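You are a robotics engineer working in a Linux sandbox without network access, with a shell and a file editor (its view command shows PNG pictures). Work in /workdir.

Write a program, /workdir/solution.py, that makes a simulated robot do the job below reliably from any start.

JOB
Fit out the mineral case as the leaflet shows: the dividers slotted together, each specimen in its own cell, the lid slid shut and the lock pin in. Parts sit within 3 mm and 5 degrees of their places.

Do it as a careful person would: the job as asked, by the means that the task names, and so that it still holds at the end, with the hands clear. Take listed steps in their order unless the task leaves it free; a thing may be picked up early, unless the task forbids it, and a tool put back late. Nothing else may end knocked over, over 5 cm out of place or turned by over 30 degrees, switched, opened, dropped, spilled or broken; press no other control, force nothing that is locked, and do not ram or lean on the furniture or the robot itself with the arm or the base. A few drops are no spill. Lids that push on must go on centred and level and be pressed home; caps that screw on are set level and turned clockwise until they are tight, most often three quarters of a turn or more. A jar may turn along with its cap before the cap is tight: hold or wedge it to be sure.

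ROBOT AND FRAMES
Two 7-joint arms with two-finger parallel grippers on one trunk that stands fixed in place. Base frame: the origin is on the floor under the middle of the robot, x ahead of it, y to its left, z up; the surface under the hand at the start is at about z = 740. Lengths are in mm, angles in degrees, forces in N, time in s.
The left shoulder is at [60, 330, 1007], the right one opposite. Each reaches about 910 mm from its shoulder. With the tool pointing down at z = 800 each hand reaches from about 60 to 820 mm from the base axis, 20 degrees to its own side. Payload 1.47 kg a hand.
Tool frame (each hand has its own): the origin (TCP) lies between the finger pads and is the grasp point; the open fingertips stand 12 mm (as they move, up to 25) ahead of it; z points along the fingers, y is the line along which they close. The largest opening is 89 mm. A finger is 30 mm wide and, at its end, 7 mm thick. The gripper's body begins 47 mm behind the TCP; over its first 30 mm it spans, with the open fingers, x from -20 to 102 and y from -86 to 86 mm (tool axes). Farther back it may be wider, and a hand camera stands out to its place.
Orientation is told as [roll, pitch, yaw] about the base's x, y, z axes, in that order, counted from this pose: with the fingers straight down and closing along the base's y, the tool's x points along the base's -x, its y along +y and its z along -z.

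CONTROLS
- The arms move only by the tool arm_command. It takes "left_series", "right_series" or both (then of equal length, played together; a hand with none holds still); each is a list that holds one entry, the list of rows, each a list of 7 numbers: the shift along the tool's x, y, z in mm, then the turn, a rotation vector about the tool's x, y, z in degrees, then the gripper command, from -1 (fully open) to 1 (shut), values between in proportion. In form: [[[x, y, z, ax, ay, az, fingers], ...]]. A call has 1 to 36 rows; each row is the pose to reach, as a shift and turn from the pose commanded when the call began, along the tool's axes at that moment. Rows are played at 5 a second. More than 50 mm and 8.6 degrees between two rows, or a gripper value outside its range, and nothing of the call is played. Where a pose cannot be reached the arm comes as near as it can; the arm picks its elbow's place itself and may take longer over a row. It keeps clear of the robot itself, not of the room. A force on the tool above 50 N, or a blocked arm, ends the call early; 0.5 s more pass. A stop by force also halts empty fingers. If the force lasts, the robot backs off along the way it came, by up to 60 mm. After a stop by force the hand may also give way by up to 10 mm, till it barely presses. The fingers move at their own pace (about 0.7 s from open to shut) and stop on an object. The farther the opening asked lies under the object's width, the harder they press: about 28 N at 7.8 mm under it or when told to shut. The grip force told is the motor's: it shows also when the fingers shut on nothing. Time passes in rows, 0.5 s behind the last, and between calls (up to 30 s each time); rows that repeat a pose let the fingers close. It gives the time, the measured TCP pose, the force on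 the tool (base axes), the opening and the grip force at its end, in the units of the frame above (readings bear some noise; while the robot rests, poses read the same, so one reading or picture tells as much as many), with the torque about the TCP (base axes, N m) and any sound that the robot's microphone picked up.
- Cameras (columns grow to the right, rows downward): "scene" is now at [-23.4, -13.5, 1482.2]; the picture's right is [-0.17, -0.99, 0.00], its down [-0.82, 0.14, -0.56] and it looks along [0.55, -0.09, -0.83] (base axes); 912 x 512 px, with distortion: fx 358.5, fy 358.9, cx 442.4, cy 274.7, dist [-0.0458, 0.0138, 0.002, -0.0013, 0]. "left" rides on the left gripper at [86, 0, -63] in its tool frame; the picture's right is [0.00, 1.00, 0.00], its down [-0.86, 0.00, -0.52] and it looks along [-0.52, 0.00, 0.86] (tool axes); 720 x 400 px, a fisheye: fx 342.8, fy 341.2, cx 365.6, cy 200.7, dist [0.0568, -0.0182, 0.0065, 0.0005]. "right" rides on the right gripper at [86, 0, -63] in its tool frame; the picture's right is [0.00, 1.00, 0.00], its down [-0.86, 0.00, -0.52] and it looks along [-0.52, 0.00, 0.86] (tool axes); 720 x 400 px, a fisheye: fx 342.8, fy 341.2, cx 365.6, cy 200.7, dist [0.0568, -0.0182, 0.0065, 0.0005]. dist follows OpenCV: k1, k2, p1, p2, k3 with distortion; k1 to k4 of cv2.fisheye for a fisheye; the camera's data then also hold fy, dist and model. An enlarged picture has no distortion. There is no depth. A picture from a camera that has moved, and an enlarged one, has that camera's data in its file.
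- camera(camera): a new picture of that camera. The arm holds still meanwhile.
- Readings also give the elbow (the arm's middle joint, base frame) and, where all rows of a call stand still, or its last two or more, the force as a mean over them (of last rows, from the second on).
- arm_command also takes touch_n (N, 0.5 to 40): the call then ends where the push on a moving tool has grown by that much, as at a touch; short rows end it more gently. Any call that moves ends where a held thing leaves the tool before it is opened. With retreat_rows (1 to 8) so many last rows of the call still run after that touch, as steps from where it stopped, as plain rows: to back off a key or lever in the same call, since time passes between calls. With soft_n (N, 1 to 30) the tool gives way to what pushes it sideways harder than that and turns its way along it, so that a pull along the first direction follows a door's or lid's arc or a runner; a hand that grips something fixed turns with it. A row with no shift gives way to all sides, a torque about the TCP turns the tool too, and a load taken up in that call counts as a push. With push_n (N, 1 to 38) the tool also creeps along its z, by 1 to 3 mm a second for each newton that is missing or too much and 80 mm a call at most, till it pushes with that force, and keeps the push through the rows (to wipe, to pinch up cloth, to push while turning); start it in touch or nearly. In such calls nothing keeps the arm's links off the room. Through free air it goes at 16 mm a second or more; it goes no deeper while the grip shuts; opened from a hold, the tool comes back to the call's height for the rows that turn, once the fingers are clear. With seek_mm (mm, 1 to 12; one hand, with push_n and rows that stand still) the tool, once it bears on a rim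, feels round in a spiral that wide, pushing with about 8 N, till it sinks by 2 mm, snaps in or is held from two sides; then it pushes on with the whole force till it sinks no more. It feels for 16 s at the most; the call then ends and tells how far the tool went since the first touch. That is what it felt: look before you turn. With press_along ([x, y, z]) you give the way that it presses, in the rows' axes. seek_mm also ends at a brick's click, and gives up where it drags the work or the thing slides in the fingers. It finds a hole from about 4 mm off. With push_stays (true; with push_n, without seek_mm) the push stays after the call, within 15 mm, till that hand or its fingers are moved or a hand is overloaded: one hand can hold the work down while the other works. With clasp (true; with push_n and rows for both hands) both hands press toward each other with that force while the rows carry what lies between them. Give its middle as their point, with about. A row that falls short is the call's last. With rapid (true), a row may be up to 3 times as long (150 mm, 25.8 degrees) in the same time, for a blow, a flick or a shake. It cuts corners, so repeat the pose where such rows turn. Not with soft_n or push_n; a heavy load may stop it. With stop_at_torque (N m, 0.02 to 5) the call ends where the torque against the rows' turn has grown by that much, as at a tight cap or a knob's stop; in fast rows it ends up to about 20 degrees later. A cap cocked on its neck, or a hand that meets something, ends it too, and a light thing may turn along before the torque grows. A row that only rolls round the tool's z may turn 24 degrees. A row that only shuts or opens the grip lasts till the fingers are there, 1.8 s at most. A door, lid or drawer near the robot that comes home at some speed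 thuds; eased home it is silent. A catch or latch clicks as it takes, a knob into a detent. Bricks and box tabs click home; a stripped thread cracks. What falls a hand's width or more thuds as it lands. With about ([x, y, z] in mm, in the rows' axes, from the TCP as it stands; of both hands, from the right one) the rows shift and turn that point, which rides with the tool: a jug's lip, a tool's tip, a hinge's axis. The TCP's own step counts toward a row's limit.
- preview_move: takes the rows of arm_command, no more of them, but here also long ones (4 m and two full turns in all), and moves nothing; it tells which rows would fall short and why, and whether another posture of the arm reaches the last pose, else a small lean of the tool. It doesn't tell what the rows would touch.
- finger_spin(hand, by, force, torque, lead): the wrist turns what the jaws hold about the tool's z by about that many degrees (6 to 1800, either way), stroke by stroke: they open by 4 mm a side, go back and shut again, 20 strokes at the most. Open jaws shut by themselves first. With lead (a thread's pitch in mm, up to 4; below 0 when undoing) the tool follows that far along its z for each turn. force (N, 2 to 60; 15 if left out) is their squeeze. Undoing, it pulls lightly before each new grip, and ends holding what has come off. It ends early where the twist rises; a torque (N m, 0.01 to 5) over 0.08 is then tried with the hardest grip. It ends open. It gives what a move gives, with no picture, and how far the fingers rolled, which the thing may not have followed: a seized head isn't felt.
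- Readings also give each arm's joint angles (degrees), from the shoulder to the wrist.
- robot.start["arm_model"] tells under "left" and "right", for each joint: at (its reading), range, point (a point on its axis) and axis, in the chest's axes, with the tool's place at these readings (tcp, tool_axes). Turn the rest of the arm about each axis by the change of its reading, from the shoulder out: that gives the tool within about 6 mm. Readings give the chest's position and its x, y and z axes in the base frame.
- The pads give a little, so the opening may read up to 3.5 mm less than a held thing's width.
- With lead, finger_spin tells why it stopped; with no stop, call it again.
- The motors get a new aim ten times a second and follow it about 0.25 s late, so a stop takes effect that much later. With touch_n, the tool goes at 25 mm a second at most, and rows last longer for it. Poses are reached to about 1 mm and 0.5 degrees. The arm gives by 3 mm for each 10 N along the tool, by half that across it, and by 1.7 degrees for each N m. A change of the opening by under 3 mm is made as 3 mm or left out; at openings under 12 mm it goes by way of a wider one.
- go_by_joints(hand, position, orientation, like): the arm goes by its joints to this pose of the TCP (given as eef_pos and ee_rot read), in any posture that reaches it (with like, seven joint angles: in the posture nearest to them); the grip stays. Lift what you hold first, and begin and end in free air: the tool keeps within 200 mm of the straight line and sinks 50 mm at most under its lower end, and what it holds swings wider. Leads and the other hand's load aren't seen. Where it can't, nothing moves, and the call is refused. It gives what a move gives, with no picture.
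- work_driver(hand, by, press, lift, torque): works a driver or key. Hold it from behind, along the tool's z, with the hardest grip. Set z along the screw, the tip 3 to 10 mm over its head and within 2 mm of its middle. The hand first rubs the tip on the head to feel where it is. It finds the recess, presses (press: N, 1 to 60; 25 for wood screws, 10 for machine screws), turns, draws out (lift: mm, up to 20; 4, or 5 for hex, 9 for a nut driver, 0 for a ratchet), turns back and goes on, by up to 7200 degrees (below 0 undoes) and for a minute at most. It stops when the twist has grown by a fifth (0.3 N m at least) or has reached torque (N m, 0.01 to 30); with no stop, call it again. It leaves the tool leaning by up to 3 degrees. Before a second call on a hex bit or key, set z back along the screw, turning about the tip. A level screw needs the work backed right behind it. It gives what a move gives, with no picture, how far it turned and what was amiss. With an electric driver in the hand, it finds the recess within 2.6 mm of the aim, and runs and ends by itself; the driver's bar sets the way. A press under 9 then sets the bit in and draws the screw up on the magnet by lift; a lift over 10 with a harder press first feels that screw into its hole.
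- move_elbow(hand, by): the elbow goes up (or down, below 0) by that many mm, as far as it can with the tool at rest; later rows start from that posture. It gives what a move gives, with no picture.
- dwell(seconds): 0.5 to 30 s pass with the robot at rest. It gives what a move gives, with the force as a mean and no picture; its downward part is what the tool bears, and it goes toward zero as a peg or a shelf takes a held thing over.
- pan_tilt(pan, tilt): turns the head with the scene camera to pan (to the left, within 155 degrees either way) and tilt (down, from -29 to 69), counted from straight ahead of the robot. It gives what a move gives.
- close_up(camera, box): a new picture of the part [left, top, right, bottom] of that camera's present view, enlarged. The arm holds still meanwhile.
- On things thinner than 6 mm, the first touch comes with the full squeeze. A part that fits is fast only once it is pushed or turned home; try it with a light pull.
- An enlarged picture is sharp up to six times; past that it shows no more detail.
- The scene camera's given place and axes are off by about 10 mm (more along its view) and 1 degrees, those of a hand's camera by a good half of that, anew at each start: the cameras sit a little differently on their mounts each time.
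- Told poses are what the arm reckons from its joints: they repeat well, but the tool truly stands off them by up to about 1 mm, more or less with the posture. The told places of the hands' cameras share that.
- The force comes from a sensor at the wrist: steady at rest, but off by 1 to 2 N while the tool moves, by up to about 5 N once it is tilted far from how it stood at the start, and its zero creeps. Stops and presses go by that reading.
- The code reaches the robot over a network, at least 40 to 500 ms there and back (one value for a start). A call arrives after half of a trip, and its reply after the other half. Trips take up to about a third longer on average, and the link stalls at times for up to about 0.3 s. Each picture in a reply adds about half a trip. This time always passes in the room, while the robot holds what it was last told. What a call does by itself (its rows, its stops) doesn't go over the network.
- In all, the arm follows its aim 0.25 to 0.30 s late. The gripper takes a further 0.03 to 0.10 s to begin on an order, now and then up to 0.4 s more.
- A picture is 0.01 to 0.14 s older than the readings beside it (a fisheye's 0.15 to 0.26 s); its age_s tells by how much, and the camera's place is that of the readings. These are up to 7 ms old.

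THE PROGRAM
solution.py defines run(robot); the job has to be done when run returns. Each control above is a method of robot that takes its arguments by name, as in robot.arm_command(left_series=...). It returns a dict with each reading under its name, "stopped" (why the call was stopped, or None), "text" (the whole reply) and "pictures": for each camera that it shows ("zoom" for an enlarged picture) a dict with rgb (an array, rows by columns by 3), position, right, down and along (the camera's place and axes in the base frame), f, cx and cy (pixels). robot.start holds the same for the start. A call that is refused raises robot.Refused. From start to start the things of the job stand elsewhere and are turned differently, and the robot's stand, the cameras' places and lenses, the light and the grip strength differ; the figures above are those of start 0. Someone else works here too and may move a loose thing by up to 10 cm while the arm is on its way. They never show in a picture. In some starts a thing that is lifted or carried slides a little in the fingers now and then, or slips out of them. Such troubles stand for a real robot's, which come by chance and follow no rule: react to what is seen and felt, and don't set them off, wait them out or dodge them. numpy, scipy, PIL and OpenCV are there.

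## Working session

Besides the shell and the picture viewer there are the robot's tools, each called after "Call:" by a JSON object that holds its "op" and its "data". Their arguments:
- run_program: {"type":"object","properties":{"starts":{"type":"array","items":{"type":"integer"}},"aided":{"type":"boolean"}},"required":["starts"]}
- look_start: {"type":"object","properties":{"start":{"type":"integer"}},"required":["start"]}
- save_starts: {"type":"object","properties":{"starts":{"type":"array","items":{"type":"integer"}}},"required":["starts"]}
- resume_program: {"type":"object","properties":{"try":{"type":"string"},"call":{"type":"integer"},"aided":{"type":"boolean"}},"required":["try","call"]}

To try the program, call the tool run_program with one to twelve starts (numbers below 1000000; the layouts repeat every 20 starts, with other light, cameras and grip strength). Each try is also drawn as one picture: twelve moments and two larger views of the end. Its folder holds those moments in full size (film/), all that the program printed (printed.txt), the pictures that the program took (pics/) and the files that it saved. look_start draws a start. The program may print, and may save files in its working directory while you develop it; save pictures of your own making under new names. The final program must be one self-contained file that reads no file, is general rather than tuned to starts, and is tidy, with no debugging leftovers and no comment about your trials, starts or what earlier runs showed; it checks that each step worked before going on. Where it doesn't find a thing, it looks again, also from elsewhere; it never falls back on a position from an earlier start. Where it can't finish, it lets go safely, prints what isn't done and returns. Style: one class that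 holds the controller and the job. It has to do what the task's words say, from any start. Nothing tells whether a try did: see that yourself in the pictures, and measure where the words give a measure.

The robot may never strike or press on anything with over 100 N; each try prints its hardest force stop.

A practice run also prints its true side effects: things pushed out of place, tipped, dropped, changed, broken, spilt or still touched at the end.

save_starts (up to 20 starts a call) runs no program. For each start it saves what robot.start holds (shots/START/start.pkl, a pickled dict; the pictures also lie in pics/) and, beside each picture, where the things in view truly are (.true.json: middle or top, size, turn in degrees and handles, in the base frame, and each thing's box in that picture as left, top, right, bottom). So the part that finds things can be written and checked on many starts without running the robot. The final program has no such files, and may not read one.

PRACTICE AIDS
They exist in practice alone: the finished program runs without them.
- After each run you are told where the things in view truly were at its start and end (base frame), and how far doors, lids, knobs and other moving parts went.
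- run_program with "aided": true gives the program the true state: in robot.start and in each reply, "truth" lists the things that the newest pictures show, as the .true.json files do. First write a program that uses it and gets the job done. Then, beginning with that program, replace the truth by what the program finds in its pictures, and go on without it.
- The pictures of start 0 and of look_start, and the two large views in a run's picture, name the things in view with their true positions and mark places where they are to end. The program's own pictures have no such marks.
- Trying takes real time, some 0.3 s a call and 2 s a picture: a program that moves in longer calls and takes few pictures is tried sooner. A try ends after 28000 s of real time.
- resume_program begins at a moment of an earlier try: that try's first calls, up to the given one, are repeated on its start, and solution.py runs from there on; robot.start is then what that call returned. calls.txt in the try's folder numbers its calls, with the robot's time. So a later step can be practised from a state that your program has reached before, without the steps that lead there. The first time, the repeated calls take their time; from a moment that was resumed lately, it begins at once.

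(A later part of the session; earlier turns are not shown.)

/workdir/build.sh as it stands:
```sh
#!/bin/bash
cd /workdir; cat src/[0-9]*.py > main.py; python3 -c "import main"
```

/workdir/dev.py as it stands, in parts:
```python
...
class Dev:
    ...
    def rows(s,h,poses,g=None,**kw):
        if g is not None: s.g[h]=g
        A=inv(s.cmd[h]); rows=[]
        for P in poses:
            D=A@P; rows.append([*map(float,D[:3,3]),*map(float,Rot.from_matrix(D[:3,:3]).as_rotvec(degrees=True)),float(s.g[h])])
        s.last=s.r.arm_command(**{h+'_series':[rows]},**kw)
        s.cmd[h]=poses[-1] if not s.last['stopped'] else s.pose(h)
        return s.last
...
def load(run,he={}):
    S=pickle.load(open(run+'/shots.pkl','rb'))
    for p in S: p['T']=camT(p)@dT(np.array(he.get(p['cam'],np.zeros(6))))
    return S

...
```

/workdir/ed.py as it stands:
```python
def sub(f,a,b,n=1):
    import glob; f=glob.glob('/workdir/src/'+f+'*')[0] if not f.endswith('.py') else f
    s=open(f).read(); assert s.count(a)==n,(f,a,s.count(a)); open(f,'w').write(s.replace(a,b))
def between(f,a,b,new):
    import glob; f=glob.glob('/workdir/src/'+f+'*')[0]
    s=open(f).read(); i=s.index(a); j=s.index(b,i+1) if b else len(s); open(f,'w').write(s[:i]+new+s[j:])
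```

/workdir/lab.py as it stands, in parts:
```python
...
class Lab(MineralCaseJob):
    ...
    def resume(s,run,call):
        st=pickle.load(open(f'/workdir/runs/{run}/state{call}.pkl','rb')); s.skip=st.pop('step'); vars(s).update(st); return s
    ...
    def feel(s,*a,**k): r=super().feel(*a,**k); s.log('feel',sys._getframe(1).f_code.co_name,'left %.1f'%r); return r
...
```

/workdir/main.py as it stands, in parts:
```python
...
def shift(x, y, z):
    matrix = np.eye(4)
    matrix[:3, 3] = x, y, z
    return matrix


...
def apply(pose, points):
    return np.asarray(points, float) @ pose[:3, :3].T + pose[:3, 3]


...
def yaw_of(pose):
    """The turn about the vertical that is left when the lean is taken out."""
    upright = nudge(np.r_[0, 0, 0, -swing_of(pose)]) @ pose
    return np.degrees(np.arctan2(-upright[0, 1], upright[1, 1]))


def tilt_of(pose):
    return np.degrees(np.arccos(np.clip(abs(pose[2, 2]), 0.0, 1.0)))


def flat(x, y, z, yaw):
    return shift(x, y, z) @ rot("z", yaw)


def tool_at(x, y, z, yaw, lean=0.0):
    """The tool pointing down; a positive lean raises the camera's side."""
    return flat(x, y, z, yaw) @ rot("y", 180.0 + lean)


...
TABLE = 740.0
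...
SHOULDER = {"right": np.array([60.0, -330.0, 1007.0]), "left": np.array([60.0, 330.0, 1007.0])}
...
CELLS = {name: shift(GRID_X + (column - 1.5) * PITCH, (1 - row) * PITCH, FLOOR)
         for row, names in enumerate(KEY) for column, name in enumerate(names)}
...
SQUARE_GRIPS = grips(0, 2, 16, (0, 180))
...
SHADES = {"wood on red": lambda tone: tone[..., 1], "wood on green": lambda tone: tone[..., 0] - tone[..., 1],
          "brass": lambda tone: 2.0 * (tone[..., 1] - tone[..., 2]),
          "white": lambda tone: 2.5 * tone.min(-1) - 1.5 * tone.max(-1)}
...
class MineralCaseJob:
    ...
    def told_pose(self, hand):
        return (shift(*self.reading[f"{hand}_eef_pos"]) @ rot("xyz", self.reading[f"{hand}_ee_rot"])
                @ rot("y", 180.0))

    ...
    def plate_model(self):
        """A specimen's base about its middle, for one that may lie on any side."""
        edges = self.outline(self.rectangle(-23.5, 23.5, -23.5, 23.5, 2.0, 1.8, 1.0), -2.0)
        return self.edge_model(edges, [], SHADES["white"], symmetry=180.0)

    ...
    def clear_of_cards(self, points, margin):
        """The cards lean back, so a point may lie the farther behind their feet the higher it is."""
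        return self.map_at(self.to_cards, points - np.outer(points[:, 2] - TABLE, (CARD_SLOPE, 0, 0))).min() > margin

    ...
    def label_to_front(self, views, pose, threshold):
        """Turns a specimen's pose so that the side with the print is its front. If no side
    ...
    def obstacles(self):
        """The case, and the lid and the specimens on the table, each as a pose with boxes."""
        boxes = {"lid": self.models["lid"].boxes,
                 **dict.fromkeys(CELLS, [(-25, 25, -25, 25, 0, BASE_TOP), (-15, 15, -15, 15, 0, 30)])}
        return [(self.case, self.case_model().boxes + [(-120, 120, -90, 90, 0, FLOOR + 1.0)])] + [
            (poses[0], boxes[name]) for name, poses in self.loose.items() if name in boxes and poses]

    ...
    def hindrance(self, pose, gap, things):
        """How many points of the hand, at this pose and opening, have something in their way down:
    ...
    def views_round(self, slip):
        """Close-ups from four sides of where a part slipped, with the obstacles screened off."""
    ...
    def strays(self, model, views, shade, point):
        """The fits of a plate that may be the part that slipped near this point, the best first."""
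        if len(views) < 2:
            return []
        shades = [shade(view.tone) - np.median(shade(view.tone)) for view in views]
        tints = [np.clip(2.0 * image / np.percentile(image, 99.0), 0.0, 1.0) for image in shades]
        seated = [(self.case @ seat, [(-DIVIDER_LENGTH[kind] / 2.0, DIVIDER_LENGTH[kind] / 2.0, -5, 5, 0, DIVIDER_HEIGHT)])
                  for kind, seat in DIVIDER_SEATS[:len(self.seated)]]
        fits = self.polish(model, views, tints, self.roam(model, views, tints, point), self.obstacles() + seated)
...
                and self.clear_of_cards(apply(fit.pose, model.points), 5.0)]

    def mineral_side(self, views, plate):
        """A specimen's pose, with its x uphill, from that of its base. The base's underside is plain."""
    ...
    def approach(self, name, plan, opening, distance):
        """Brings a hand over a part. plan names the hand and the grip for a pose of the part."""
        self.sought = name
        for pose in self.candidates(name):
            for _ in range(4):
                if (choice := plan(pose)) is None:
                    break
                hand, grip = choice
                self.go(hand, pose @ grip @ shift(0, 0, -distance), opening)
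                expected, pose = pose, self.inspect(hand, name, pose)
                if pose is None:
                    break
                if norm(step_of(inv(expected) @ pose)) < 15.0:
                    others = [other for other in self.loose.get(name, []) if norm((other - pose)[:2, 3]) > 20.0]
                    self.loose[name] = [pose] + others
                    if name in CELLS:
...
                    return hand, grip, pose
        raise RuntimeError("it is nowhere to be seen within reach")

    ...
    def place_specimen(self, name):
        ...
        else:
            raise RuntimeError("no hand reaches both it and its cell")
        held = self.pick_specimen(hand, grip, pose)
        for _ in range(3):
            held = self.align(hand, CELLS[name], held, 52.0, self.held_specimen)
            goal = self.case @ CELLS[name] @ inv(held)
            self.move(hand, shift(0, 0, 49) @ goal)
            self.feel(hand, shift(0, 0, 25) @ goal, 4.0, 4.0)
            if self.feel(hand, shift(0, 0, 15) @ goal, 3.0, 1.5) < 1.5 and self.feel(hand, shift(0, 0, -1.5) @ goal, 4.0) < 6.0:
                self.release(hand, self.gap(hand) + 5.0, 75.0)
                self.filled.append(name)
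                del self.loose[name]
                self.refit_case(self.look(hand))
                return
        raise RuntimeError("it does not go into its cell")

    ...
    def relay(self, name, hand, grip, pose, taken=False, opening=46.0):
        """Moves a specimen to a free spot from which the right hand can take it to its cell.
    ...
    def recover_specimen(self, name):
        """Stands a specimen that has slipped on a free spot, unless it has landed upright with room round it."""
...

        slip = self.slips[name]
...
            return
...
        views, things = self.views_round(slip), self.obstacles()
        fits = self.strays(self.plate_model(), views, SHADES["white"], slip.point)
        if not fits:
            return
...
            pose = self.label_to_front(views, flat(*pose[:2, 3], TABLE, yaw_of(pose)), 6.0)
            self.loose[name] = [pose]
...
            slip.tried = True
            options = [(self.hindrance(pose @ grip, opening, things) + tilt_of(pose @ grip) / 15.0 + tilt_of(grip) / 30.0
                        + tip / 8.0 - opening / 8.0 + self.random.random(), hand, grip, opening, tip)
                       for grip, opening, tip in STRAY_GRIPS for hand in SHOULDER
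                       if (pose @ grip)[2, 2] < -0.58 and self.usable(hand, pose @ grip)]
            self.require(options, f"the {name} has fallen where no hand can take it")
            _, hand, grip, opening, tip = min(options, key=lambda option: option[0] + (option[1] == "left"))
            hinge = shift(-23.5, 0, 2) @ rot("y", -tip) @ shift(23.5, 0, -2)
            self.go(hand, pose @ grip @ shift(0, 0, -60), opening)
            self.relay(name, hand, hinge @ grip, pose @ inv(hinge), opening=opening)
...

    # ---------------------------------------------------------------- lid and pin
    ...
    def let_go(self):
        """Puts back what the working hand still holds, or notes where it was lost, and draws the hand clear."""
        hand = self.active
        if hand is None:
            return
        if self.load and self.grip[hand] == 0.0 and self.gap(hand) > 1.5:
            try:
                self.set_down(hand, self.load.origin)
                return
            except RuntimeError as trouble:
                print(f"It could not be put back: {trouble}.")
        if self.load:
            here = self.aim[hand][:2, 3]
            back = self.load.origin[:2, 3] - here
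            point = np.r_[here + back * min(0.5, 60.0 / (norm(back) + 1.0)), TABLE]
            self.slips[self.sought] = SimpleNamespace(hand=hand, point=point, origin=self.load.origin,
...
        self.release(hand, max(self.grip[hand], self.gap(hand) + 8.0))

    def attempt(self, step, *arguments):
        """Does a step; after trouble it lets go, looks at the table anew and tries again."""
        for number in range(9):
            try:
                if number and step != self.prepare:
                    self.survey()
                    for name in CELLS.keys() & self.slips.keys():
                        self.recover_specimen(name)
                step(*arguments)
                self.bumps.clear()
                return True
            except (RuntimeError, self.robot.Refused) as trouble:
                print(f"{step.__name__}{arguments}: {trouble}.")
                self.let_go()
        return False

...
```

View /workdir/pics/a.png

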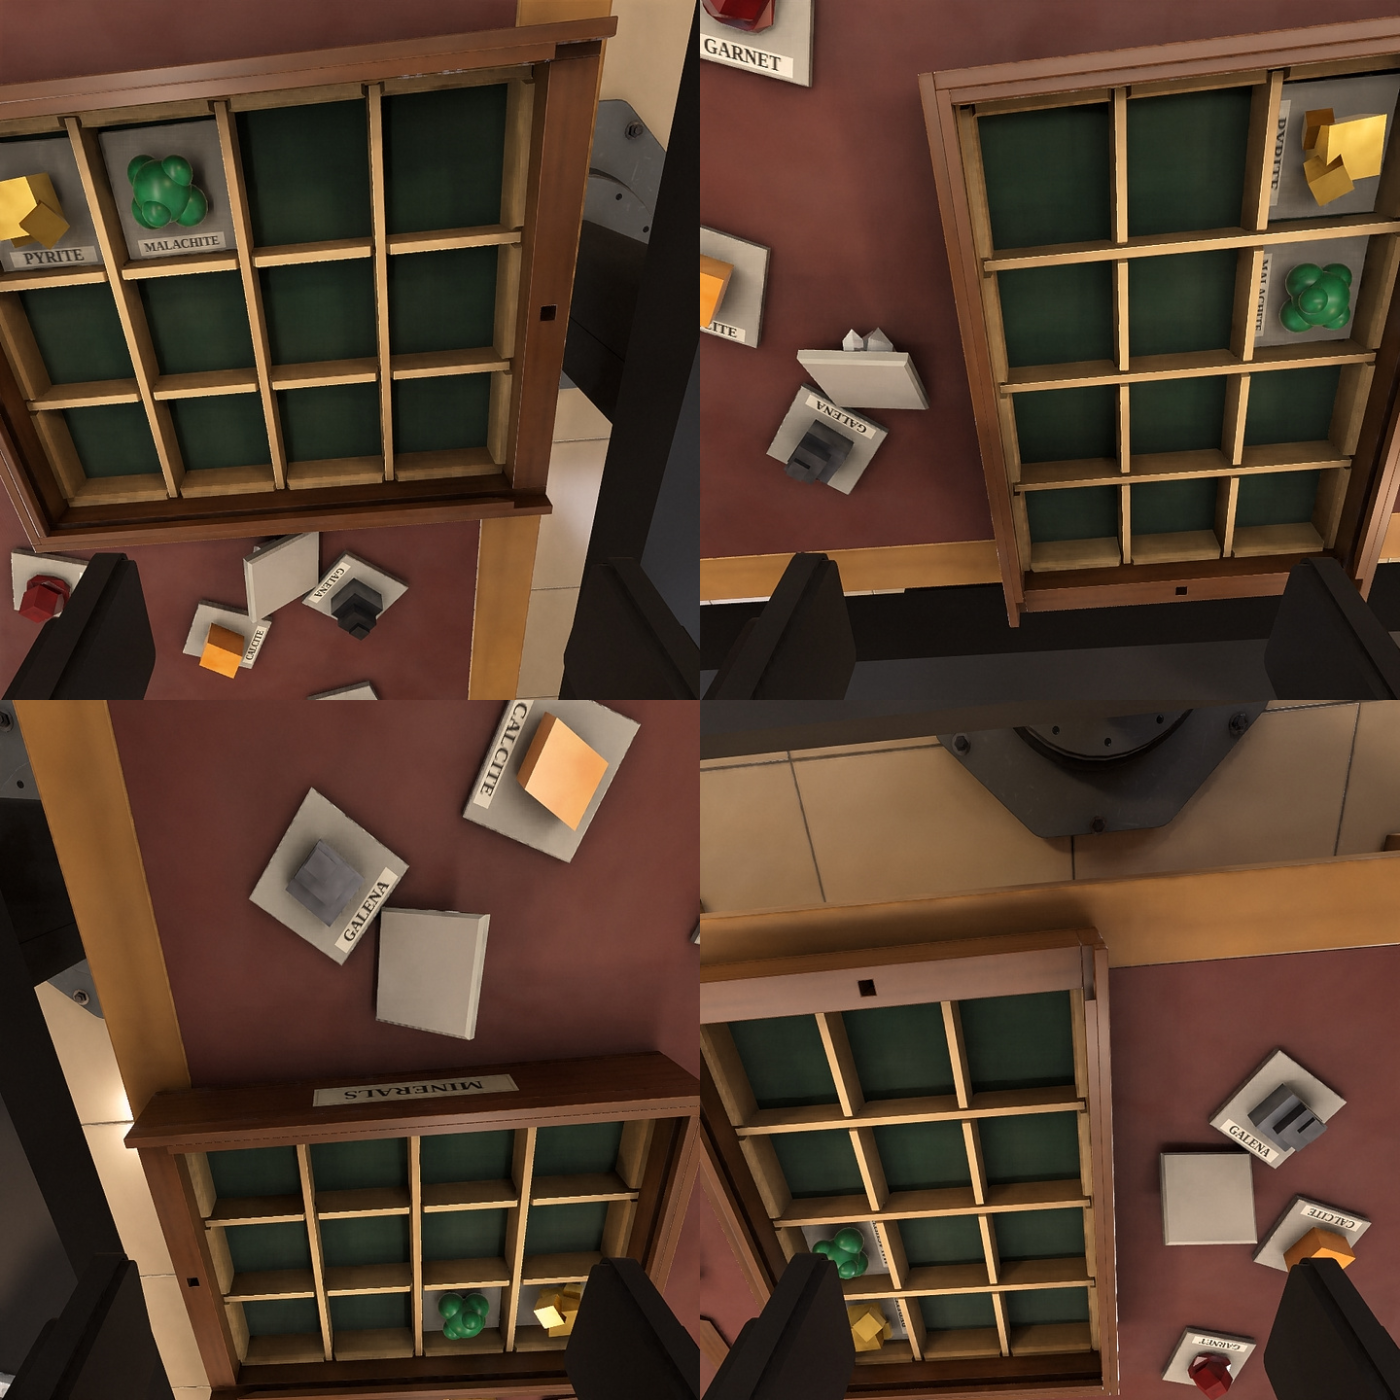

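```bash
cd /workdir && python3 - <<'E'
from ed import *
sub('80','''        self.sought, seen, slip = name, self.loose.pop(name, []), self.slips[name]
        views, things = self.views_round(slip), self.obstacles()
        fits = self.strays(self.plate_model(), views, SHADES["white"], slip.point)
        if not fits:
            self.loose[name] = seen
            return
        pose = self.mineral_side(views, fits[0].pose)
        if pose[2, 2] > 0.99 and pose[2, 3] < TABLE + 3.5:
            pose = self.label_to_front(views, flat(*pose[:2, 3], TABLE, yaw_of(pose)), 6.0)
            self.loose[name] = [pose]
        if name not in self.loose or self.hindrance(pose @ SQUARE_GRIPS[0], 46.0, things):
''','''        def upright(pose):
            return pose[2, 2] > 0.99 and pose[2, 3] < TABLE + 3.5

        slip = self.slips[name]
        if vars(slip).pop("tried", False):
            return
        self.sought, self.loose = name, {**slip.loose, name: []}
        views, things = self.views_round(slip), self.obstacles()
        fits = self.strays(self.plate_model(), views, SHADES["white"], slip.point)
        if not fits:
            return
        pose = min((self.mineral_side(views, fit.pose) for fit in fits), key=upright)
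        if upright(pose):
            pose = self.label_to_front(views, flat(*pose[:2, 3], TABLE, yaw_of(pose)), 6.0)
            self.loose[name] = [pose]
        if not upright(pose) or self.hindrance(pose @ SQUARE_GRIPS[0], 46.0, things):
            slip.tried = True
''')
sub('80','''            self.relay(name, hand, hinge @ grip, pose @ inv(hinge), opening=opening)
        del self.slips[name]
''','''            self.relay(name, hand, hinge @ grip, pose @ inv(hinge), opening=opening)
            slip.hand, slip.point, slip.tried = hand, self.loose[name][0][:3, 3], False
''')
sub('80','''SimpleNamespace(hand=hand, point=point, origin=self.load.origin, left_for=None)''','''SimpleNamespace(hand=hand, point=point, origin=self.load.origin,
                                                      loose=dict(self.loose), left_for=None)''')
sub('80','CELLS.keys() & self.slips.keys() - {*self.filled}:','CELLS.keys() & self.slips.keys():')
sub('60','''                    self.loose[name] = [pose] + others
''','''                    self.loose[name] = [pose] + others
                    if name in CELLS:
                        self.slips.pop(name, None)
''')
sub('60','''        return [fit for fit in fits if fit.score > 0.55 and self.clear_of_cards(apply(fit.pose, model.points), 5.0)]
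''','''        return [fit for fit in fits if fit.score > 0.55 and fit.seen > 0.7 * len(model.points)
                and self.clear_of_cards(apply(fit.pose, model.points), 5.0)]
''')
E
./build.sh && cat >> drop.py <<'E'
class Once(Drop):
    """drops at the given rows, one for each step that follows; stops after n steps"""
    def __init__(s,robot,rows,n): super().__init__(robot); s.rng=np.random.default_rng(0); s.rows=list(rows); s.left=n; s.want=False
    def armed(s,hand):
        w=s.want and s.load is not None
        if w: s.want=False
        return w
    def attempt(s,step,*a):
        if not (s.skip and s.skip!=(step.__name__,a)):
            if s.left==0: return False
            s.left-=1; r=s.rows.pop(0) if s.rows else None; s.want=r is not None; s.window=(r,r)
        return super().attempt(step,*a)
E
cat > solution.py <<'E'
import sys; sys.path.insert(0,'/workdir')
from drop import *
def run(robot): Once(robot,[11],1).resume('028_start39',296).run()
E
```

```text
(no output)
```

Call:
{"op": "resume_program", "data": {"try": "runs/028_start39", "call": 296, "aided": true}}

```text
start 39: the program ran to its end; ended at 849 s after 103 calls; force stops 0; side effects: none; picture: runs/029_start39/film.png
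truly, at the start (base frame, mm): mineral case middle [364.0, -158.0, 765.0], turned -179.0 degrees; short divider middle [292.0, -377.0, 757.0], turned -92.0 degrees; short divider middle [321.0, -378.0, 757.0], turned -92.0 degrees; short divider middle [351.0, -379.0, 757.0], turned -92.0 degrees; long divider middle [381.0, -380.0, 757.0], turned -92.0 degrees; long divider middle [411.0, -381.0, 757.0], turned -92.0 degrees; pyrite specimen middle [465.0, 319.0, 755.0], turned -101.0 degrees; malachite specimen middle [442.0, 232.0, 755.0], turned 40.0 degrees; quartz specimen middle [320.0, 224.0, 755.0], turned -126.0 degrees; garnet specimen middle [518.0, -2.0, 753.0], turned -108.0 degrees; lapis specimen middle [615.0, -9.0, 754.0], turned 78.0 degrees; calcite specimen middle [420.0, 48.0, 753.0], turned -114.0 degrees; obsidian specimen middle [371.0, 415.0, 755.0], turned 64.0 degrees; sulphur specimen middle [345.0, 133.0, 755.0], turned 107.0 degrees; amethyst specimen middle [570.0, 342.0, 755.0], turned -147.0 degrees; galena specimen middle [336.0, 18.0, 754.0], turned 51.0 degrees
truly, at the end (base frame, mm): mineral case middle [365.0, -160.0, 765.0], turned -179.0 degrees; short divider middle [314.0, -161.0, 757.0], turned 90.0 degrees; short divider middle [422.0, -160.0, 757.0], turned 91.0 degrees; short divider middle [368.0, -161.0, 757.0], turned 91.0 degrees; long divider middle [368.0, -134.0, 757.0], turned 1.0 degrees; long divider middle [368.0, -188.0, 757.0], turned 1.0 degrees; pyrite specimen middle [451.0, -213.0, 762.0], turned -180.0 degrees; malachite specimen middle [396.0, -214.0, 762.0], turned -179.0 degrees; quartz specimen middle [343.0, -215.0, 762.0], turned -179.0 degrees; garnet specimen middle [518.0, -2.0,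 753.0], turned -108.0 degrees; lapis specimen middle [615.0, -9.0, 754.0], turned 78.0 degrees; calcite specimen middle [420.0, 48.0, 753.0], turned -114.0 degrees; obsidian specimen middle [371.0, 415.0, 755.0], turned 64.0 degrees; sulphur specimen middle [345.0, 133.0, 755.0], turned 107.0 degrees; amethyst specimen middle [570.0, 342.0, 755.0], turned -147.0 degrees; galena specimen middle [335.0, 19.0, 754.0], turned 50.0 degrees
place_specimen('quartz',): it was lost on the way.
place_specimen('quartz',): it was lost on the way.
Not done: garnet, lapis, calcite, obsidian, sulphur, amethyst, galena, rhodonite, amazonite, the lid, the pin
```

```bash
cd /workdir && grep -nE "=====|ROAM|SIDE|TROUBLE|DROP|relay|feel" runs/029_start39/log.txt | cut -c1-190 | head -30; grep -B6 -A1 "TROUBLE" runs/029_start39/log.txt | tail -8 | cut -c1-230
```

```text
1:   ===== place_specimen ('quartz',) after call 0 real 0
7:   feel grasp left 0.0
12:   DROP at row 11 of 19 (334.2 -38.4 845.0 | yaw -159.54 tilt 0.0)
15:   TROUBLE it was lost on the way
39:   ROAM [337. -96. 740.] 0.64/294 [327. -38. 745.] [ -0.   1. 170.];
40:   SIDE (326.6 -38.0 740.8 | yaw -10.04 tilt 0.7) up
42:   relay quartz right (326.6 -38.0 777.0 | yaw -100.04 tilt 0.0) {'opening': 46.0}
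45:   feel grasp left 0.0
49:   TROUBLE it was lost on the way
73:   ROAM [357. -47. 740.] 0.68/349 [365. -38. 745.] [ -0.   1. 164.];
74:   SIDE (365.3 -38.2 741.1 | yaw -16.42 tilt 0.6) up
76:   relay quartz right (365.3 -38.2 777.0 | yaw -106.42 tilt 0.0) {'opening': 46.0}
79:   feel grasp left 0.0
84:   feel set_down left 0.0
86:   feel set_down left 3.8
97:   feel grasp left 0.0
107:   feel place_specimen left 0.0
109:   feel place_specimen left 0.0
111:   feel place_specimen left 2.4
#38 t718.6  right=2 -> [326.3, -37.7, 801.4] [-0.4, -0.3, -99.9] F[-0.3, 0.0, -0.1]  gap 45.5 q[22, 4, 25, 144, -3, 33, -30]  
#39 t720.7  right=7 touch_n=5.0 -> [326.8, -37.4, 776.6] [-0.4, -0.2, -99.8] F[-0.1, -0.1, -0.1]  gap 45.5 q[23, 9, 24, 144, -7, 29, -28]  
   feel grasp left 0.0
#40 t722.3  right=3 -> [327.2, -37.4, 776.8] [-0.1, -0.2, -99.9] F[-0.1, 0.0, 0.1]  gap 33.6 q[23, 9, 24, 144, -7, 28, -27]  
#41 t723.8  right=4 -> [326.8, -36.8, 802.1] [-0.1, -0.2, -99.9] F[-0.2, -0.4, -0.5]  gap 33.6 q[22, 4, 25, 144, -3, 33, -30]  
#42 t725.4  right=13 -> [386.6, -55.8, 844.3] [-0.2, -0.2, -106.9] F[-0.1, -0.1, 0.0]  gap 0.0 q[18, 3, 22, 136, -2, 42, -32] STOP stopped in row 5 (right hand): the held thing left the tool; the commanded pose is now the measured
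   TROUBLE it was lost on the way
#43 t727.0  right=3 -> [386.5, -56.0, 844.2] [-0.1, -0.2, -106.9] F[-0.4, -0.2, -0.2]  gap 8.0 q[18, 3, 22, 136, -2, 42, -32]  
```

```bash
cd /workdir && sed -n 338,352p runs/028_start39/log.txt | cut -c1-130; python3 - <<'E'
from ed import *
sub('80','''            options = [(self.hindrance(pose @ grip, opening, things) + tilt_of(pose @ grip) / 15.0 + tilt_of(grip) / 30.0
                        + tip / 8.0 - opening / 8.0 + self.random.random(), hand, grip, opening, tip)
''','''            options = [(self.hindrance(pose @ grip, opening, things) + tilt_of(pose @ grip) / 15.0 + tilt_of(grip) / 30.0
                        + 3.0 * abs(grip[0, 1]) * upright(pose) + tip / 8.0 - opening / 8.0 + self.random.random(),
                        hand, grip, opening, tip)
''')
E
./build.sh; cat >> drop.py <<'E'
class Mid(Once):
    """resumes just after a loss"""
    def lost(s,hand,name,origin): s.pending=(hand,name,origin); return s
    def _fire(s):
        p=vars(s).pop('pending',None)
        if p:
            s.active,s.sought=p[:2]; s.load=SimpleNamespace(origin=tool_at(*p[2]),opening=46.0); s.grip[p[0]]=0.0; s.aim={h:s.told_pose(h) for h in SHOULDER}
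            raise RuntimeError('lost')
    def bring_case(s,*a): s._fire(); return super().bring_case(*a)
E
```

```text
#299 close_up right
   find inspect (321.5 226.0 741.8 | yaw -126.39 tilt 0.0) moved [-0.   2.4  1.8  0.   0.  -0. ] score 1.00/130
#300 t640.2  right=2 -> [323.8, 223.2, 804.6] [0.3, 0.1, -126.0] F[0.0, 0.1, 0.0]  gap 45.5 q[49, 40, 19, 91, -16, 52, 20]  
#301 t642.4  right=7 touch_n=5.0 -> [323.8, 223.7, 778.8] [0.2, 0.0, -125.9] F[0.2, -0.4, -0.1]  gap 45.5 q[50, 42, 18, 91, -16, 5
   feel grasp left 0.0
#302 t644.1  right=3 -> [323.9, 223.6, 778.9] [0.2, 0.0, -125.9] F[0.2, -0.6, 0.0]  gap 19.9 q[50, 42, 18, 91, -16, 50, 20]  
#303 t645.4  right=3 -> [324.0, 223.2, 793.9] [0.2, 0.1, -126.0] F[0.2, 0.4, -0.5]  gap 19.9 q[50, 41, 19, 91, -16, 51, 20]  
#305 close_up right
   find pick_specimen (323.5 223.5 756.9 | yaw -122.19 tilt 0.2) moved [0.6 0.6 0.4 0.  0.  3.7] score 1.00/72
   DROP at row 11 of 19 (336.1 -38.2 845.0 | yaw -160.25 tilt 0.1)
#306 t651.1  right=16 -> [340.8, -156.1, 844.2] [-0.1, 0.0, -175.8] F[0.0, -0.2, 0.2]  gap 31.8 q[25, -15, 7, 155, 3, 40, 25]  
#307 t652.9  right=4 -> [340.7, -156.4, 844.0] [-0.2, 0.0, -175.9] F[-0.1, -0.2, 0.0]  gap 0.0 q[25, -15, 7, 155, 3, 40, 25]  
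   TROUBLE it was lost on the way
#308 t654.4  right=3 -> [340.7, -156.4, 844.0] [-0.2, 0.0, -175.9] F[-0.2, -0.2, 0.1]  gap 8.0 q[25, -15, 7, 155, 3, 40, 25]  
#309 t656.5  right=6 -> [339.9, -156.3, 905.0] [-0.2, 0.0, -175.9] F[-0.3, 0.4, -0.4]  gap 8.0 q[27, -23, 4, 150, 2, 53, 26]  
```

```bash
cd /workdir && cat > solution.py <<'E'
import sys; sys.path.insert(0,'/workdir')
from drop import *
def run(robot): Mid(robot,[],1).resume('028_start39',296).lost('right','quartz',(324,223.6,778.9,-126)).run()
E
```

```text
(no output)
```

Call:
{"op": "resume_program", "data": {"try": "runs/028_start39", "call": 307, "aided": true}}

```text
start 39: the program ran to its end; ended at 791 s after 65 calls; force stops 0; side effects: none; picture: runs/030_start39/film.png
truly, at the start (base frame, mm): mineral case middle [364.0, -158.0, 765.0], turned -179.0 degrees; short divider middle [292.0, -377.0, 757.0], turned -92.0 degrees; short divider middle [321.0, -378.0, 757.0], turned -92.0 degrees; short divider middle [351.0, -379.0, 757.0], turned -92.0 degrees; long divider middle [381.0, -380.0, 757.0], turned -92.0 degrees; long divider middle [411.0, -381.0, 757.0], turned -92.0 degrees; pyrite specimen middle [465.0, 319.0, 755.0], turned -101.0 degrees; malachite specimen middle [442.0, 232.0, 755.0], turned 40.0 degrees; quartz specimen middle [320.0, 224.0, 755.0], turned -126.0 degrees; garnet specimen middle [518.0, -2.0, 753.0], turned -108.0 degrees; lapis specimen middle [615.0, -9.0, 754.0], turned 78.0 degrees; calcite specimen middle [420.0, 48.0, 753.0], turned -114.0 degrees; obsidian specimen middle [371.0, 415.0, 755.0], turned 64.0 degrees; sulphur specimen middle [345.0, 133.0, 755.0], turned 107.0 degrees; amethyst specimen middle [570.0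, 342.0, 755.0], turned -147.0 degrees; galena specimen middle [336.0, 18.0, 754.0], turned 51.0 degrees
truly, at the end (base frame, mm): mineral case middle [365.0, -160.0, 765.0], turned -179.0 degrees; short divider middle [314.0, -160.0, 757.0], turned 91.0 degrees; short divider middle [423.0, -159.0, 757.0], turned 90.0 degrees; short divider middle [369.0, -160.0, 757.0], turned 91.0 degrees; long divider middle [368.0, -133.0, 757.0], turned 1.0 degrees; long divider middle [369.0, -187.0, 757.0], turned 1.0 degrees; pyrite specimen middle [451.0, -212.0, 762.0], turned 180.0 degrees; malachite specimen middle [396.0, -213.0, 762.0], turned -179.0 degrees; quartz specimen middle [343.0, -213.0, 762.0], turned -180.0 degrees; garnet specimen middle [518.0, -2.0, 753.0], turned -108.0 degrees; lapis specimen middle [615.0, -9.0, 754.0], turned 78.0 degrees; calcite specimen middle [420.0, 48.0, 753.0], turned -114.0 degrees; obsidian specimen middle [371.0, 415.0, 755.0], turned 64.0 degrees; sulphur specimen middle [345.0, 133.0, 755.0], turned 107.0 degrees; amethyst specimen middle [570.0, 342.0, 755.0], turned -147.0 degrees; galena specimen middle [335.0, 18.0, 754.0], turned 51.0 degrees
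place_specimen('quartz',): lost.
Not done: garnet, lapis, calcite, obsidian, sulphur, amethyst, galena, rhodonite, amazonite, the lid, the pin
```

```bash
cd /workdir && grep -nE "=====|ROAM|SIDE|TROUBLE|DROP|relay|feel|inspect" runs/030_start39/log.txt | cut -c1-190 | head -30
```

```text
1:   ===== place_specimen ('quartz',) after call 0 real 0
25:   ROAM [338. -97. 740.] 0.56/389 [377. -17. 762.] [-39.   6.  83.];
26:   SIDE (374.8 -16.4 765.4 | yaw 175.00 tilt 39.0) DOWN
28:   relay quartz right (400.7 -18.5 776.1 | yaw 170.59 tilt 41.8) {'opening': 58.0}
31:   feel grasp left 0.0
36:   feel set_down left 0.0
38:   feel set_down left 4.5
43:   find inspect (589.5 -120.3 741.9 | yaw 147.61 tilt 0.0) moved [-4.  -2.1  1.9  0.   0.  -1.2] score 0.88/130
46:   feel grasp left 0.0
56:   feel place_specimen left 0.0
58:   feel place_specimen left 0.0
60:   feel place_specimen left 6.5
66:   feel place_specimen left 0.0
68:   feel place_specimen left 0.0
70:   feel place_specimen left 5.6
```

```bash
cd /workdir && python3 - <<'E'
from ed import *
sub('80','self.feel(hand, shift(0, 0, -1.5) @ goal, 4.0) < 6.0:','self.feel(hand, shift(0, 0, -1.5) @ goal, 4.0) < 9.0:')
sub('60','if fit.score > 0.55 and fit.seen','if fit.score > 0.5 and fit.seen')
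E
./build.sh; cat > solution.py <<'E'
import sys; sys.path.insert(0,'/workdir')
from lab import *
def run(robot): Lab(robot).run()
E
cat sm; du -sh runs; df -h . | tail -1
```

```text
#!/bin/bash
# sm RUN: troubles per start
for d in /workdir/runs/$1*; do echo "## $(basename $d) calls $(grep -c '^#' $d/log.txt) slips $(grep -c 'left the tool' $d/log.txt)"; awk '/=====/{s=$2 $3} /TROUBLE/{print "  " s, NR, $0} /Traceback|Error/{print}' $d/log.txt | cut -c1-150 | head -${2:-8}; done
4.6G	runs
/dev/vda        252G  7.2G   75G   9% /
```

Call:
{"op": "run_program", "data": {"starts": [39,40,43,48,51,55], "aided": true}}

```text
start 39: the program ran to its end; ended at 1036 s after 567 calls; force stops 0; side effects: none; picture: runs/031_start39/film.png
truly, at the start (base frame, mm): mineral case middle [364.0, -158.0, 765.0], turned -179.0 degrees; short divider middle [292.0, -377.0, 757.0], turned -92.0 degrees; short divider middle [321.0, -378.0, 757.0], turned -92.0 degrees; short divider middle [351.0, -379.0, 757.0], turned -92.0 degrees; long divider middle [381.0, -380.0, 757.0], turned -92.0 degrees; long divider middle [411.0, -381.0, 757.0], turned -92.0 degrees; pyrite specimen middle [465.0, 319.0, 755.0], turned -101.0 degrees; malachite specimen middle [442.0, 232.0, 755.0], turned 40.0 degrees; quartz specimen middle [320.0, 224.0, 755.0], turned -126.0 degrees; garnet specimen middle [518.0, -2.0, 753.0], turned -108.0 degrees; lapis specimen middle [615.0, -9.0, 754.0], turned 78.0 degrees; calcite specimen middle [420.0, 48.0, 753.0], turned -114.0 degrees; obsidian specimen middle [371.0, 415.0, 755.0], turned 64.0 degrees; sulphur specimen middle [345.0, 133.0, 755.0], turned 107.0 degrees; amethyst specimen middle [570.0, 342.0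, 755.0], turned -147.0 degrees; galena specimen middle [336.0, 18.0, 754.0], turned 51.0 degrees
truly, at the end (base frame, mm): mineral case middle [386.0, -157.0, 765.0], turned -96.0 degrees; short divider middle [381.0, -207.0, 757.0], turned 174.0 degrees; short divider middle [392.0, -99.0, 757.0], turned 174.0 degrees; short divider middle [387.0, -153.0, 757.0], turned 174.0 degrees; long divider middle [360.0, -150.0, 757.0], turned 84.0 degrees; long divider middle [413.0, -156.0, 757.0], turned 84.0 degrees; pyrite specimen middle [448.0, -78.0, 762.0], turned -97.0 degrees; malachite specimen middle [443.0, -133.0, 762.0], turned -96.0 degrees; quartz specimen middle [437.0, -185.0, 762.0], turned -96.0 degrees; garnet specimen middle [430.0, -238.0, 760.0], turned -96.0 degrees; lapis specimen middle [395.0, -72.0, 761.0], turned -96.0 degrees; calcite specimen middle [389.0, -126.0, 760.0], turned -96.0 degrees; obsidian specimen middle [383.0, -180.0, 762.0], turned -96.0 degrees; sulphur specimen middle [377.0, -233.0, 762.0], turned -96.0 degrees; amethyst specimen middle [340.0, -67.0, 762.0], turned -93.0 degrees; galena specimen middle [336.0, -120.0, 761.0], turned -95.0 degrees
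place_specimen('sulphur',): it was lost on the way.
The case is fitted out and locked.

start 40: the program ran to its end; ended at 941 s after 524 calls; force stops 0; side effects: none; picture: runs/031_start40/film.png
truly, at the start (base frame, mm): mineral case middle [447.0, -127.0, 765.0], turned 6.0 degrees; short divider middle [332.0, -410.0, 757.0], turned -82.0 degrees; short divider middle [361.0, -406.0, 757.0], turned -82.0 degrees; short divider middle [391.0, -402.0, 757.0], turned -82.0 degrees; long divider middle [421.0, -398.0, 757.0], turned -82.0 degrees; long divider middle [451.0, -394.0, 757.0], turned -82.0 degrees; pyrite specimen middle [649.0, 204.0, 755.0], turned -4.0 degrees; malachite specimen middle [559.0, 361.0, 755.0], turned -85.0 degrees; quartz specimen middle [573.0, 261.0, 755.0], turned -38.0 degrees; garnet specimen middle [442.0, 343.0, 753.0], turned 145.0 degrees; lapis specimen middle [406.0, 166.0, 754.0], turned 2.0 degrees; calcite specimen middle [593.0, 66.0, 753.0], turned -76.0 degrees; obsidian specimen middle [356.0, 285.0, 755.0], turned 60.0 degrees; sulphur specimen middle [661.0, -119.0, 755.0], turned 163.0 degrees; amethyst specimen middle [481.0, 216.0, 755.0], turned -150.0 degrees; galena specimen middle [395.0, 81.0, 754.0], turned -110.0 degrees
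truly, at the end (base frame, mm): mineral case middle [469.0, 115.0, 765.0], turned -65.0 degrees; short divider middle [490.0, 69.0, 757.0], turned 25.0 degrees; short divider middle [445.0, 168.0, 757.0], turned 25.0 degrees; short divider middle [468.0, 118.0, 757.0], turned 25.0 degrees; long divider middle [492.0, 130.0, 757.0], turned -66.0 degrees; long divider middle [443.0, 107.0, 757.0], turned -66.0 degrees; pyrite specimen middle [483.0, 214.0, 762.0], turned -66.0 degrees; malachite specimen middle [504.0, 165.0, 762.0], turned -65.0 degrees; quartz specimen middle [527.0, 114.0, 762.0], turned -65.0 degrees; garnet specimen middle [549.0, 65.0, 760.0], turned -66.0 degrees; lapis specimen middle [434.0, 191.0, 761.0], turned -66.0 degrees; calcite specimen middle [456.0, 141.0, 760.0], turned -66.0 degrees; obsidian specimen middle [478.0, 93.0, 762.0], turned -66.0 degrees; sulphur specimen middle [500.0, 43.0, 762.0], turned -66.0 degrees; amethyst specimen middle [385.0, 170.0, 762.0], turned -65.0 degrees; galena specimen middle [407.0, 120.0, 761.0], turned -66.0 degrees
The case is fitted out and locked.

start 43: the program ran to its end; ended at 2425 s after 1117 calls; force stops 0; side effects: none; picture: runs/031_start43/film.png
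truly, at the start (base frame, mm): mineral case middle [434.0, -239.0, 765.0], turned -85.0 degrees; short divider middle [286.0, -504.0, 757.0], turned -94.0 degrees; short divider middle [315.0, -506.0, 757.0], turned -94.0 degrees; short divider middle [345.0, -508.0, 757.0], turned -94.0 degrees; long divider middle [375.0, -510.0, 757.0], turned -94.0 degrees; long divider middle [405.0, -512.0, 757.0], turned -94.0 degrees; pyrite specimen middle [467.0, 301.0, 755.0], turned -165.0 degrees; malachite specimen middle [263.0, 127.0, 755.0], turned 16.0 degrees; quartz specimen middle [550.0, 30.0, 755.0], turned -98.0 degrees; garnet specimen middle [586.0, -355.0, 753.0], turned -75.0 degrees; lapis specimen middle [270.0, -162.0, 754.0], turned 93.0 degrees; calcite specimen middle [440.0, 2.0, 753.0], turned -67.0 degrees; obsidian specimen middle [357.0, 105.0, 755.0], turned -49.0 degrees; sulphur specimen middle [334.0, -50.0, 755.0], turned -81.0 degrees; amethyst specimen middle [264.0, 43.0, 755.0], turned -28.0 degrees; galena specimen middle [538.0, 211.0, 754.0], turned 28.0 degrees
truly, at the end (base frame, mm): mineral case middle [435.0, -238.0, 765.0], turned -86.0 degrees; short divider middle [439.0, -288.0, 757.0], turned 4.0 degrees; short divider middle [435.0, -235.0, 757.0], turned 4.0 degrees; short divider middle [431.0, -181.0, 757.0], turned 4.0 degrees; long divider middle [408.0, -237.0, 757.0], turned -86.0 degrees; long divider middle [462.0, -233.0, 757.0], turned 94.0 degrees; pyrite specimen middle [483.0, -151.0, 762.0], turned -86.0 degrees; malachite specimen middle [487.0, -204.0, 762.0], turned -86.0 degrees; quartz specimen middle [491.0, -258.0, 762.0], turned -86.0 degrees; garnet specimen middle [495.0, -312.0, 760.0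], turned -86.0 degrees; lapis specimen middle [429.0, -154.0, 761.0], turned -86.0 degrees; calcite specimen middle [433.0, -209.0, 760.0], turned -86.0 degrees; obsidian specimen middle [437.0, -263.0, 762.0], turned -86.0 degrees; sulphur specimen middle [441.0, -316.0, 762.0], turned -89.0 degrees; amethyst specimen middle [375.0, -158.0, 762.0], turned -86.0 degrees; galena specimen middle [380.0, -210.0, 761.0], turned -86.0 degrees
seat_divider(1,): it was lost on the way.
seat_divider(1,): the fingers met something on their way down.
seat_divider(1,): it is nowhere to be seen within reach.
seat_divider(1,): the fingers met something on their way down.
seat_divider(1,): it is nowhere to be seen within reach.
seat_divider(1,): the fingers met something on their way down.
seat_divider(1,): it is nowhere to be seen within reach.
place_specimen('calcite',): the fingers missed it.
place_specimen('calcite',): it was lost as it was lifted.
place_specimen('galena',): it was lost on the way.
place_specimen('galena',): it was lost on the way.
place_specimen('galena',): the fingers missed it.
place_specimen('amazonite',): it does not go into its cell.
slide_lid(): the lid does not run in its grooves.
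The case is fitted out and locked.

start 48: the program ran to its end; ended at 987 s after 510 calls; force stops 0; side effects: none; picture: runs/031_start48/film.png
truly, at the start (base frame, mm): mineral case middle [536.0, -159.0, 765.0], turned -87.0 degrees; short divider middle [390.0, -427.0, 757.0], turned -103.0 degrees; short divider middle [419.0, -434.0, 757.0], turned -103.0 degrees; short divider middle [448.0, -441.0, 757.0], turned -103.0 degrees; long divider middle [477.0, -447.0, 757.0], turned -103.0 degrees; long divider middle [507.0, -454.0, 757.0], turned -103.0 degrees; pyrite specimen middle [427.0, 339.0, 755.0], turned 51.0 degrees; malachite specimen middle [670.0, 235.0, 755.0], turned -96.0 degrees; quartz specimen middle [656.0, 312.0, 755.0], turned 118.0 degrees; garnet specimen middle [696.0, -135.0, 753.0], turned -154.0 degrees; lapis specimen middle [389.0, -33.0, 754.0], turned 174.0 degrees; calcite specimen middle [675.0, 22.0, 753.0], turned -66.0 degrees; obsidian specimen middle [560.0, 83.0, 755.0], turned -103.0 degrees; sulphur specimen middle [393.0, 231.0, 755.0], turned -100.0 degrees; amethyst specimen middle [469.0, 130.0, 755.0], turned -30.0 degrees; galena specimen middle [491.0, 215.0, 754.0], turned -135.0 degrees
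truly, at the end (base frame, mm): mineral case middle [539.0, -158.0, 765.0], turned -88.0 degrees; short divider middle [540.0, -208.0, 757.0], turned 2.0 degrees; short divider middle [539.0, -154.0, 757.0], turned 2.0 degrees; short divider middle [537.0, -100.0, 757.0], turned 2.0 degrees; long divider middle [512.0, -155.0, 757.0], turned 92.0 degrees; long divider middle [565.0, -154.0, 757.0], turned 92.0 degrees; pyrite specimen middle [591.0, -72.0, 762.0], turned -89.0 degrees; malachite specimen middle [591.0, -126.0, 762.0], turned -88.0 degrees; quartz specimen middle [594.0, -180.0, 762.0], turned -88.0 degrees; garnet specimen middle [595.0, -234.0, 760.0], turned -89.0 degrees; lapis specimen middle [537.0, -73.0, 761.0], turned -88.0 degrees; calcite specimen middle [539.0, -128.0, 760.0], turned -88.0 degrees; obsidian specimen middle [540.0, -181.0, 762.0], turned -88.0 degrees; sulphur specimen middle [542.0, -235.0, 762.0], turned -89.0 degrees; amethyst specimen middle [482.0, -75.0, 762.0], turned -88.0 degrees; galena specimen middle [483.0, -130.0, 761.0], turned -89.0 degrees
place_specimen('malachite',): the fingers missed it.
The case is fitted out and locked.

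start 51: the program ran to its end; ended at 1262 s after 685 calls; force stops 0; side effects: none; picture: runs/031_start51/film.png
truly, at the start (base frame, mm): mineral case middle [449.0, -150.0, 765.0], turned -87.0 degrees; short divider middle [290.0, -445.0, 757.0], turned -90.0 degrees; short divider middle [320.0, -445.0, 757.0], turned -90.0 degrees; short divider middle [350.0, -445.0, 757.0], turned -90.0 degrees; long divider middle [380.0, -445.0, 757.0], turned -90.0 degrees; long divider middle [410.0, -445.0, 757.0], turned -90.0 degrees; pyrite specimen middle [300.0, 372.0, 755.0], turned -5.0 degrees; malachite specimen middle [359.0, 191.0, 755.0], turned 64.0 degrees; quartz specimen middle [538.0, 179.0, 755.0], turned -62.0 degrees; garnet specimen middle [332.0, 75.0, 753.0], turned 101.0 degrees; lapis specimen middle [287.0, -50.0, 754.0], turned 15.0 degrees; calcite specimen middle [524.0, 88.0, 753.0], turned -101.0 degrees; obsidian specimen middle [443.0, 162.0, 755.0], turned -84.0 degrees; sulphur specimen middle [595.0, 257.0, 755.0], turned 169.0 degrees; amethyst specimen middle [513.0, 318.0, 755.0], turned -15.0 degrees; galena specimen middle [594.0, -14.0, 754.0], turned 5.0 degrees
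truly, at the end (base frame, mm): mineral case middle [454.0, 33.0, 765.0], turned -110.0 degrees; short divider middle [438.0, -14.0, 757.0], turned -19.0 degrees; short divider middle [473.0, 87.0, 757.0], turned -19.0 degrees; short divider middle [455.0, 36.0, 757.0], turned -19.0 degrees; long divider middle [430.0, 45.0, 757.0], turned -109.0 degrees; long divider middle [481.0, 27.0, 757.0], turned 70.0 degrees; pyrite specimen middle [534.0, 93.0, 762.0], turned -111.0 degrees; malachite specimen middle [515.0, 45.0, 762.0], turned -109.0 degrees; quartz specimen middle [497.0, -8.0, 762.0], turned -110.0 degrees; garnet specimen middle [480.0, -59.0, 760.0], turned -109.0 degrees; lapis specimen middle [483.0, 112.0, 761.0], turned -110.0 degrees; calcite specimen middle [464.0, 62.0, 760.0], turned -110.0 degrees; obsidian specimen middle [446.0, 10.0, 762.0], turned -109.0 degrees; sulphur specimen middle [429.0, -41.0, 762.0], turned -109.0 degrees; amethyst specimen middle [432.0, 130.0, 762.0], turned -110.0 degrees; galena specimen middle [414.0, 80.0, 761.0], turned -110.0 degrees
seat_divider(1,): it was lost on the way.
place_specimen('pyrite',): it was lost as it was lifted.
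place_specimen('pyrite',): it was lost on the way.
place_specimen('malachite',): the fingers missed it.
The case is fitted out and locked.

start 55: the program ran to its end; ended at 1781 s after 794 calls; force stops 0; side effects: none; picture: runs/031_start55/film.png
truly, at the start (base frame, mm): mineral case middle [455.0, -66.0, 765.0], turned -88.0 degrees; short divider middle [272.0, -388.0, 757.0], turned -92.0 degrees; short divider middle [302.0, -390.0, 757.0], turned -92.0 degrees; short divider middle [332.0, -391.0, 757.0], turned -92.0 degrees; long divider middle [362.0, -392.0, 757.0], turned -92.0 degrees; long divider middle [392.0, -393.0, 757.0], turned -92.0 degrees; pyrite specimen middle [413.0, 415.0, 755.0], turned -106.0 degrees; malachite specimen middle [614.0, 368.0, 755.0], turned -28.0 degrees; quartz specimen middle [454.0, 129.0, 755.0], turned -50.0 degrees; garnet specimen middle [287.0, -165.0, 753.0], turned -168.0 degrees; lapis specimen middle [612.0, 14.0, 754.0], turned 5.0 degrees; calcite specimen middle [540.0, 138.0, 753.0], turned -127.0 degrees; obsidian specimen middle [351.0, 141.0, 755.0], turned 64.0 degrees; sulphur specimen middle [261.0, 137.0, 755.0], turned 117.0 degrees; amethyst specimen middle [498.0, 381.0, 755.0], turned -38.0 degrees; galena specimen middle [353.0, 251.0, 754.0], turned -153.0 degrees
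truly, at the end (base frame, mm): mineral case middle [457.0, -65.0, 765.0], turned -89.0 degrees; short divider middle [458.0, -115.0, 757.0], turned 1.0 degrees; short divider middle [455.0, -8.0, 757.0], turned 1.0 degrees; short divider middle [457.0, -62.0, 757.0], turned 2.0 degrees; long divider middle [429.0, -62.0, 757.0], turned 91.0 degrees; long divider middle [484.0, -61.0, 757.0], turned 91.0 degrees; pyrite specimen middle [509.0, 20.0, 762.0], turned -89.0 degrees; malachite specimen middle [510.0, -33.0, 762.0], turned -89.0 degrees; quartz specimen middle [511.0, -88.0, 762.0], turned -88.0 degrees; garnet specimen middle [512.0, -142.0, 760.0], turned -89.0 degrees; lapis specimen middle [455.0, 19.0, 761.0], turned -89.0 degrees; calcite specimen middle [455.0, -35.0, 760.0], turned -88.0 degrees; obsidian specimen middle [457.0, -89.0, 762.0], turned -88.0 degrees; sulphur specimen middle [457.0, -136.0, 772.0], turned -89.0 degrees; amethyst specimen middle [498.0, 381.0, 755.0], turned -38.0 degrees; galena specimen middle [353.0, 251.0, 754.0], turned -153.0 degrees
place_specimen('sulphur',): it was lost on the way.
place_specimen('sulphur',): it is nowhere to be seen within reach.
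place_specimen('sulphur',): the fingers missed it.
place_specimen('sulphur',): it is nowhere to be seen within reach.
place_specimen('sulphur',): it is nowhere to be seen within reach.
place_specimen('sulphur',): it is nowhere to be seen within reach.
place_specimen('sulphur',): it is nowhere to be seen within reach.
place_specimen('sulphur',): it is nowhere to be seen within reach.
place_specimen('sulphur',): it is nowhere to be seen within reach.
Not done: sulphur, amethyst, galena, rhodonite, amazonite, the lid, the pin
```

```bash
cd /workdir; grep -nE "=====.*sulphur|ROAM|SIDE|TROUBLE|DROP|relay sul" runs/031_start55/log.txt | cut -c1-220 | head -24; grep -B5 -m1 "TROUBLE" runs/031_start55/log.txt | cut -c1-250;  grep -B12 -m1 ROAM runs/031_start55/log.txt | grep close_up
```

```text
351:   ===== place_specimen ('sulphur',) after call 297 real 513
363:   TROUBLE it was lost on the way
387:   ROAM [423. -95. 740.] 
446:   ROAM [423. -95. 740.] 0.50/400 [ 454. -139.  776.] [   1.    3. -179.];
447:   SIDE (454.0 -138.9 772.0 | yaw 1.27 tilt 3.1) up
449:   relay sulphur right (452.1 -138.4 809.0 | yaw 1.27 tilt 3.1) {'opening': 46.0}
454:   TROUBLE the fingers missed it
524:   ROAM [423. -95. 740.] 
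583:   ROAM [423. -95. 740.] 
642:   ROAM [423. -95. 740.] 
701:   ROAM [423. -95. 740.] 
760:   ROAM [423. -95. 740.] 
#303 t634.0  right=3 -> [257.6, 135.5, 777.7] [-0.2, 0.0, 117.0] F[-0.3, 0.1, 1.1]  gap 24.0 q[57, 24, 10, 120, -7, 36, 135]  
#304 t635.6  right=3 -> [257.7, 135.8, 792.6] [-0.2, 0.0, 117.0] F[-0.2, 0.4, 0.5]  gap 24.0 q[57, 22, 11, 120, -6, 38, 135]  
#306 close_up right
   find pick_specimen (259.0 136.2 755.0 | yaw 116.37 tilt 0.2) moved [ 0.3 -0.2 -0.2  0.   0.  -0.6] score 1.00/75
#307 t643.8  right=24 -> [457.4, -143.2, 835.0] [-0.3, 0.1, -87.9] F[-0.1, 0.3, 0.8]  gap 0.0 q[19, 6, 6, 134, -1, 41, -66] STOP stopped in row 24 (right hand): the held thing left the tool; the commanded pose is now the measured one 
   TROUBLE it was lost on the way
#323 close_up right
#326 close_up right
#329 close_up right
#332 close_up right
```

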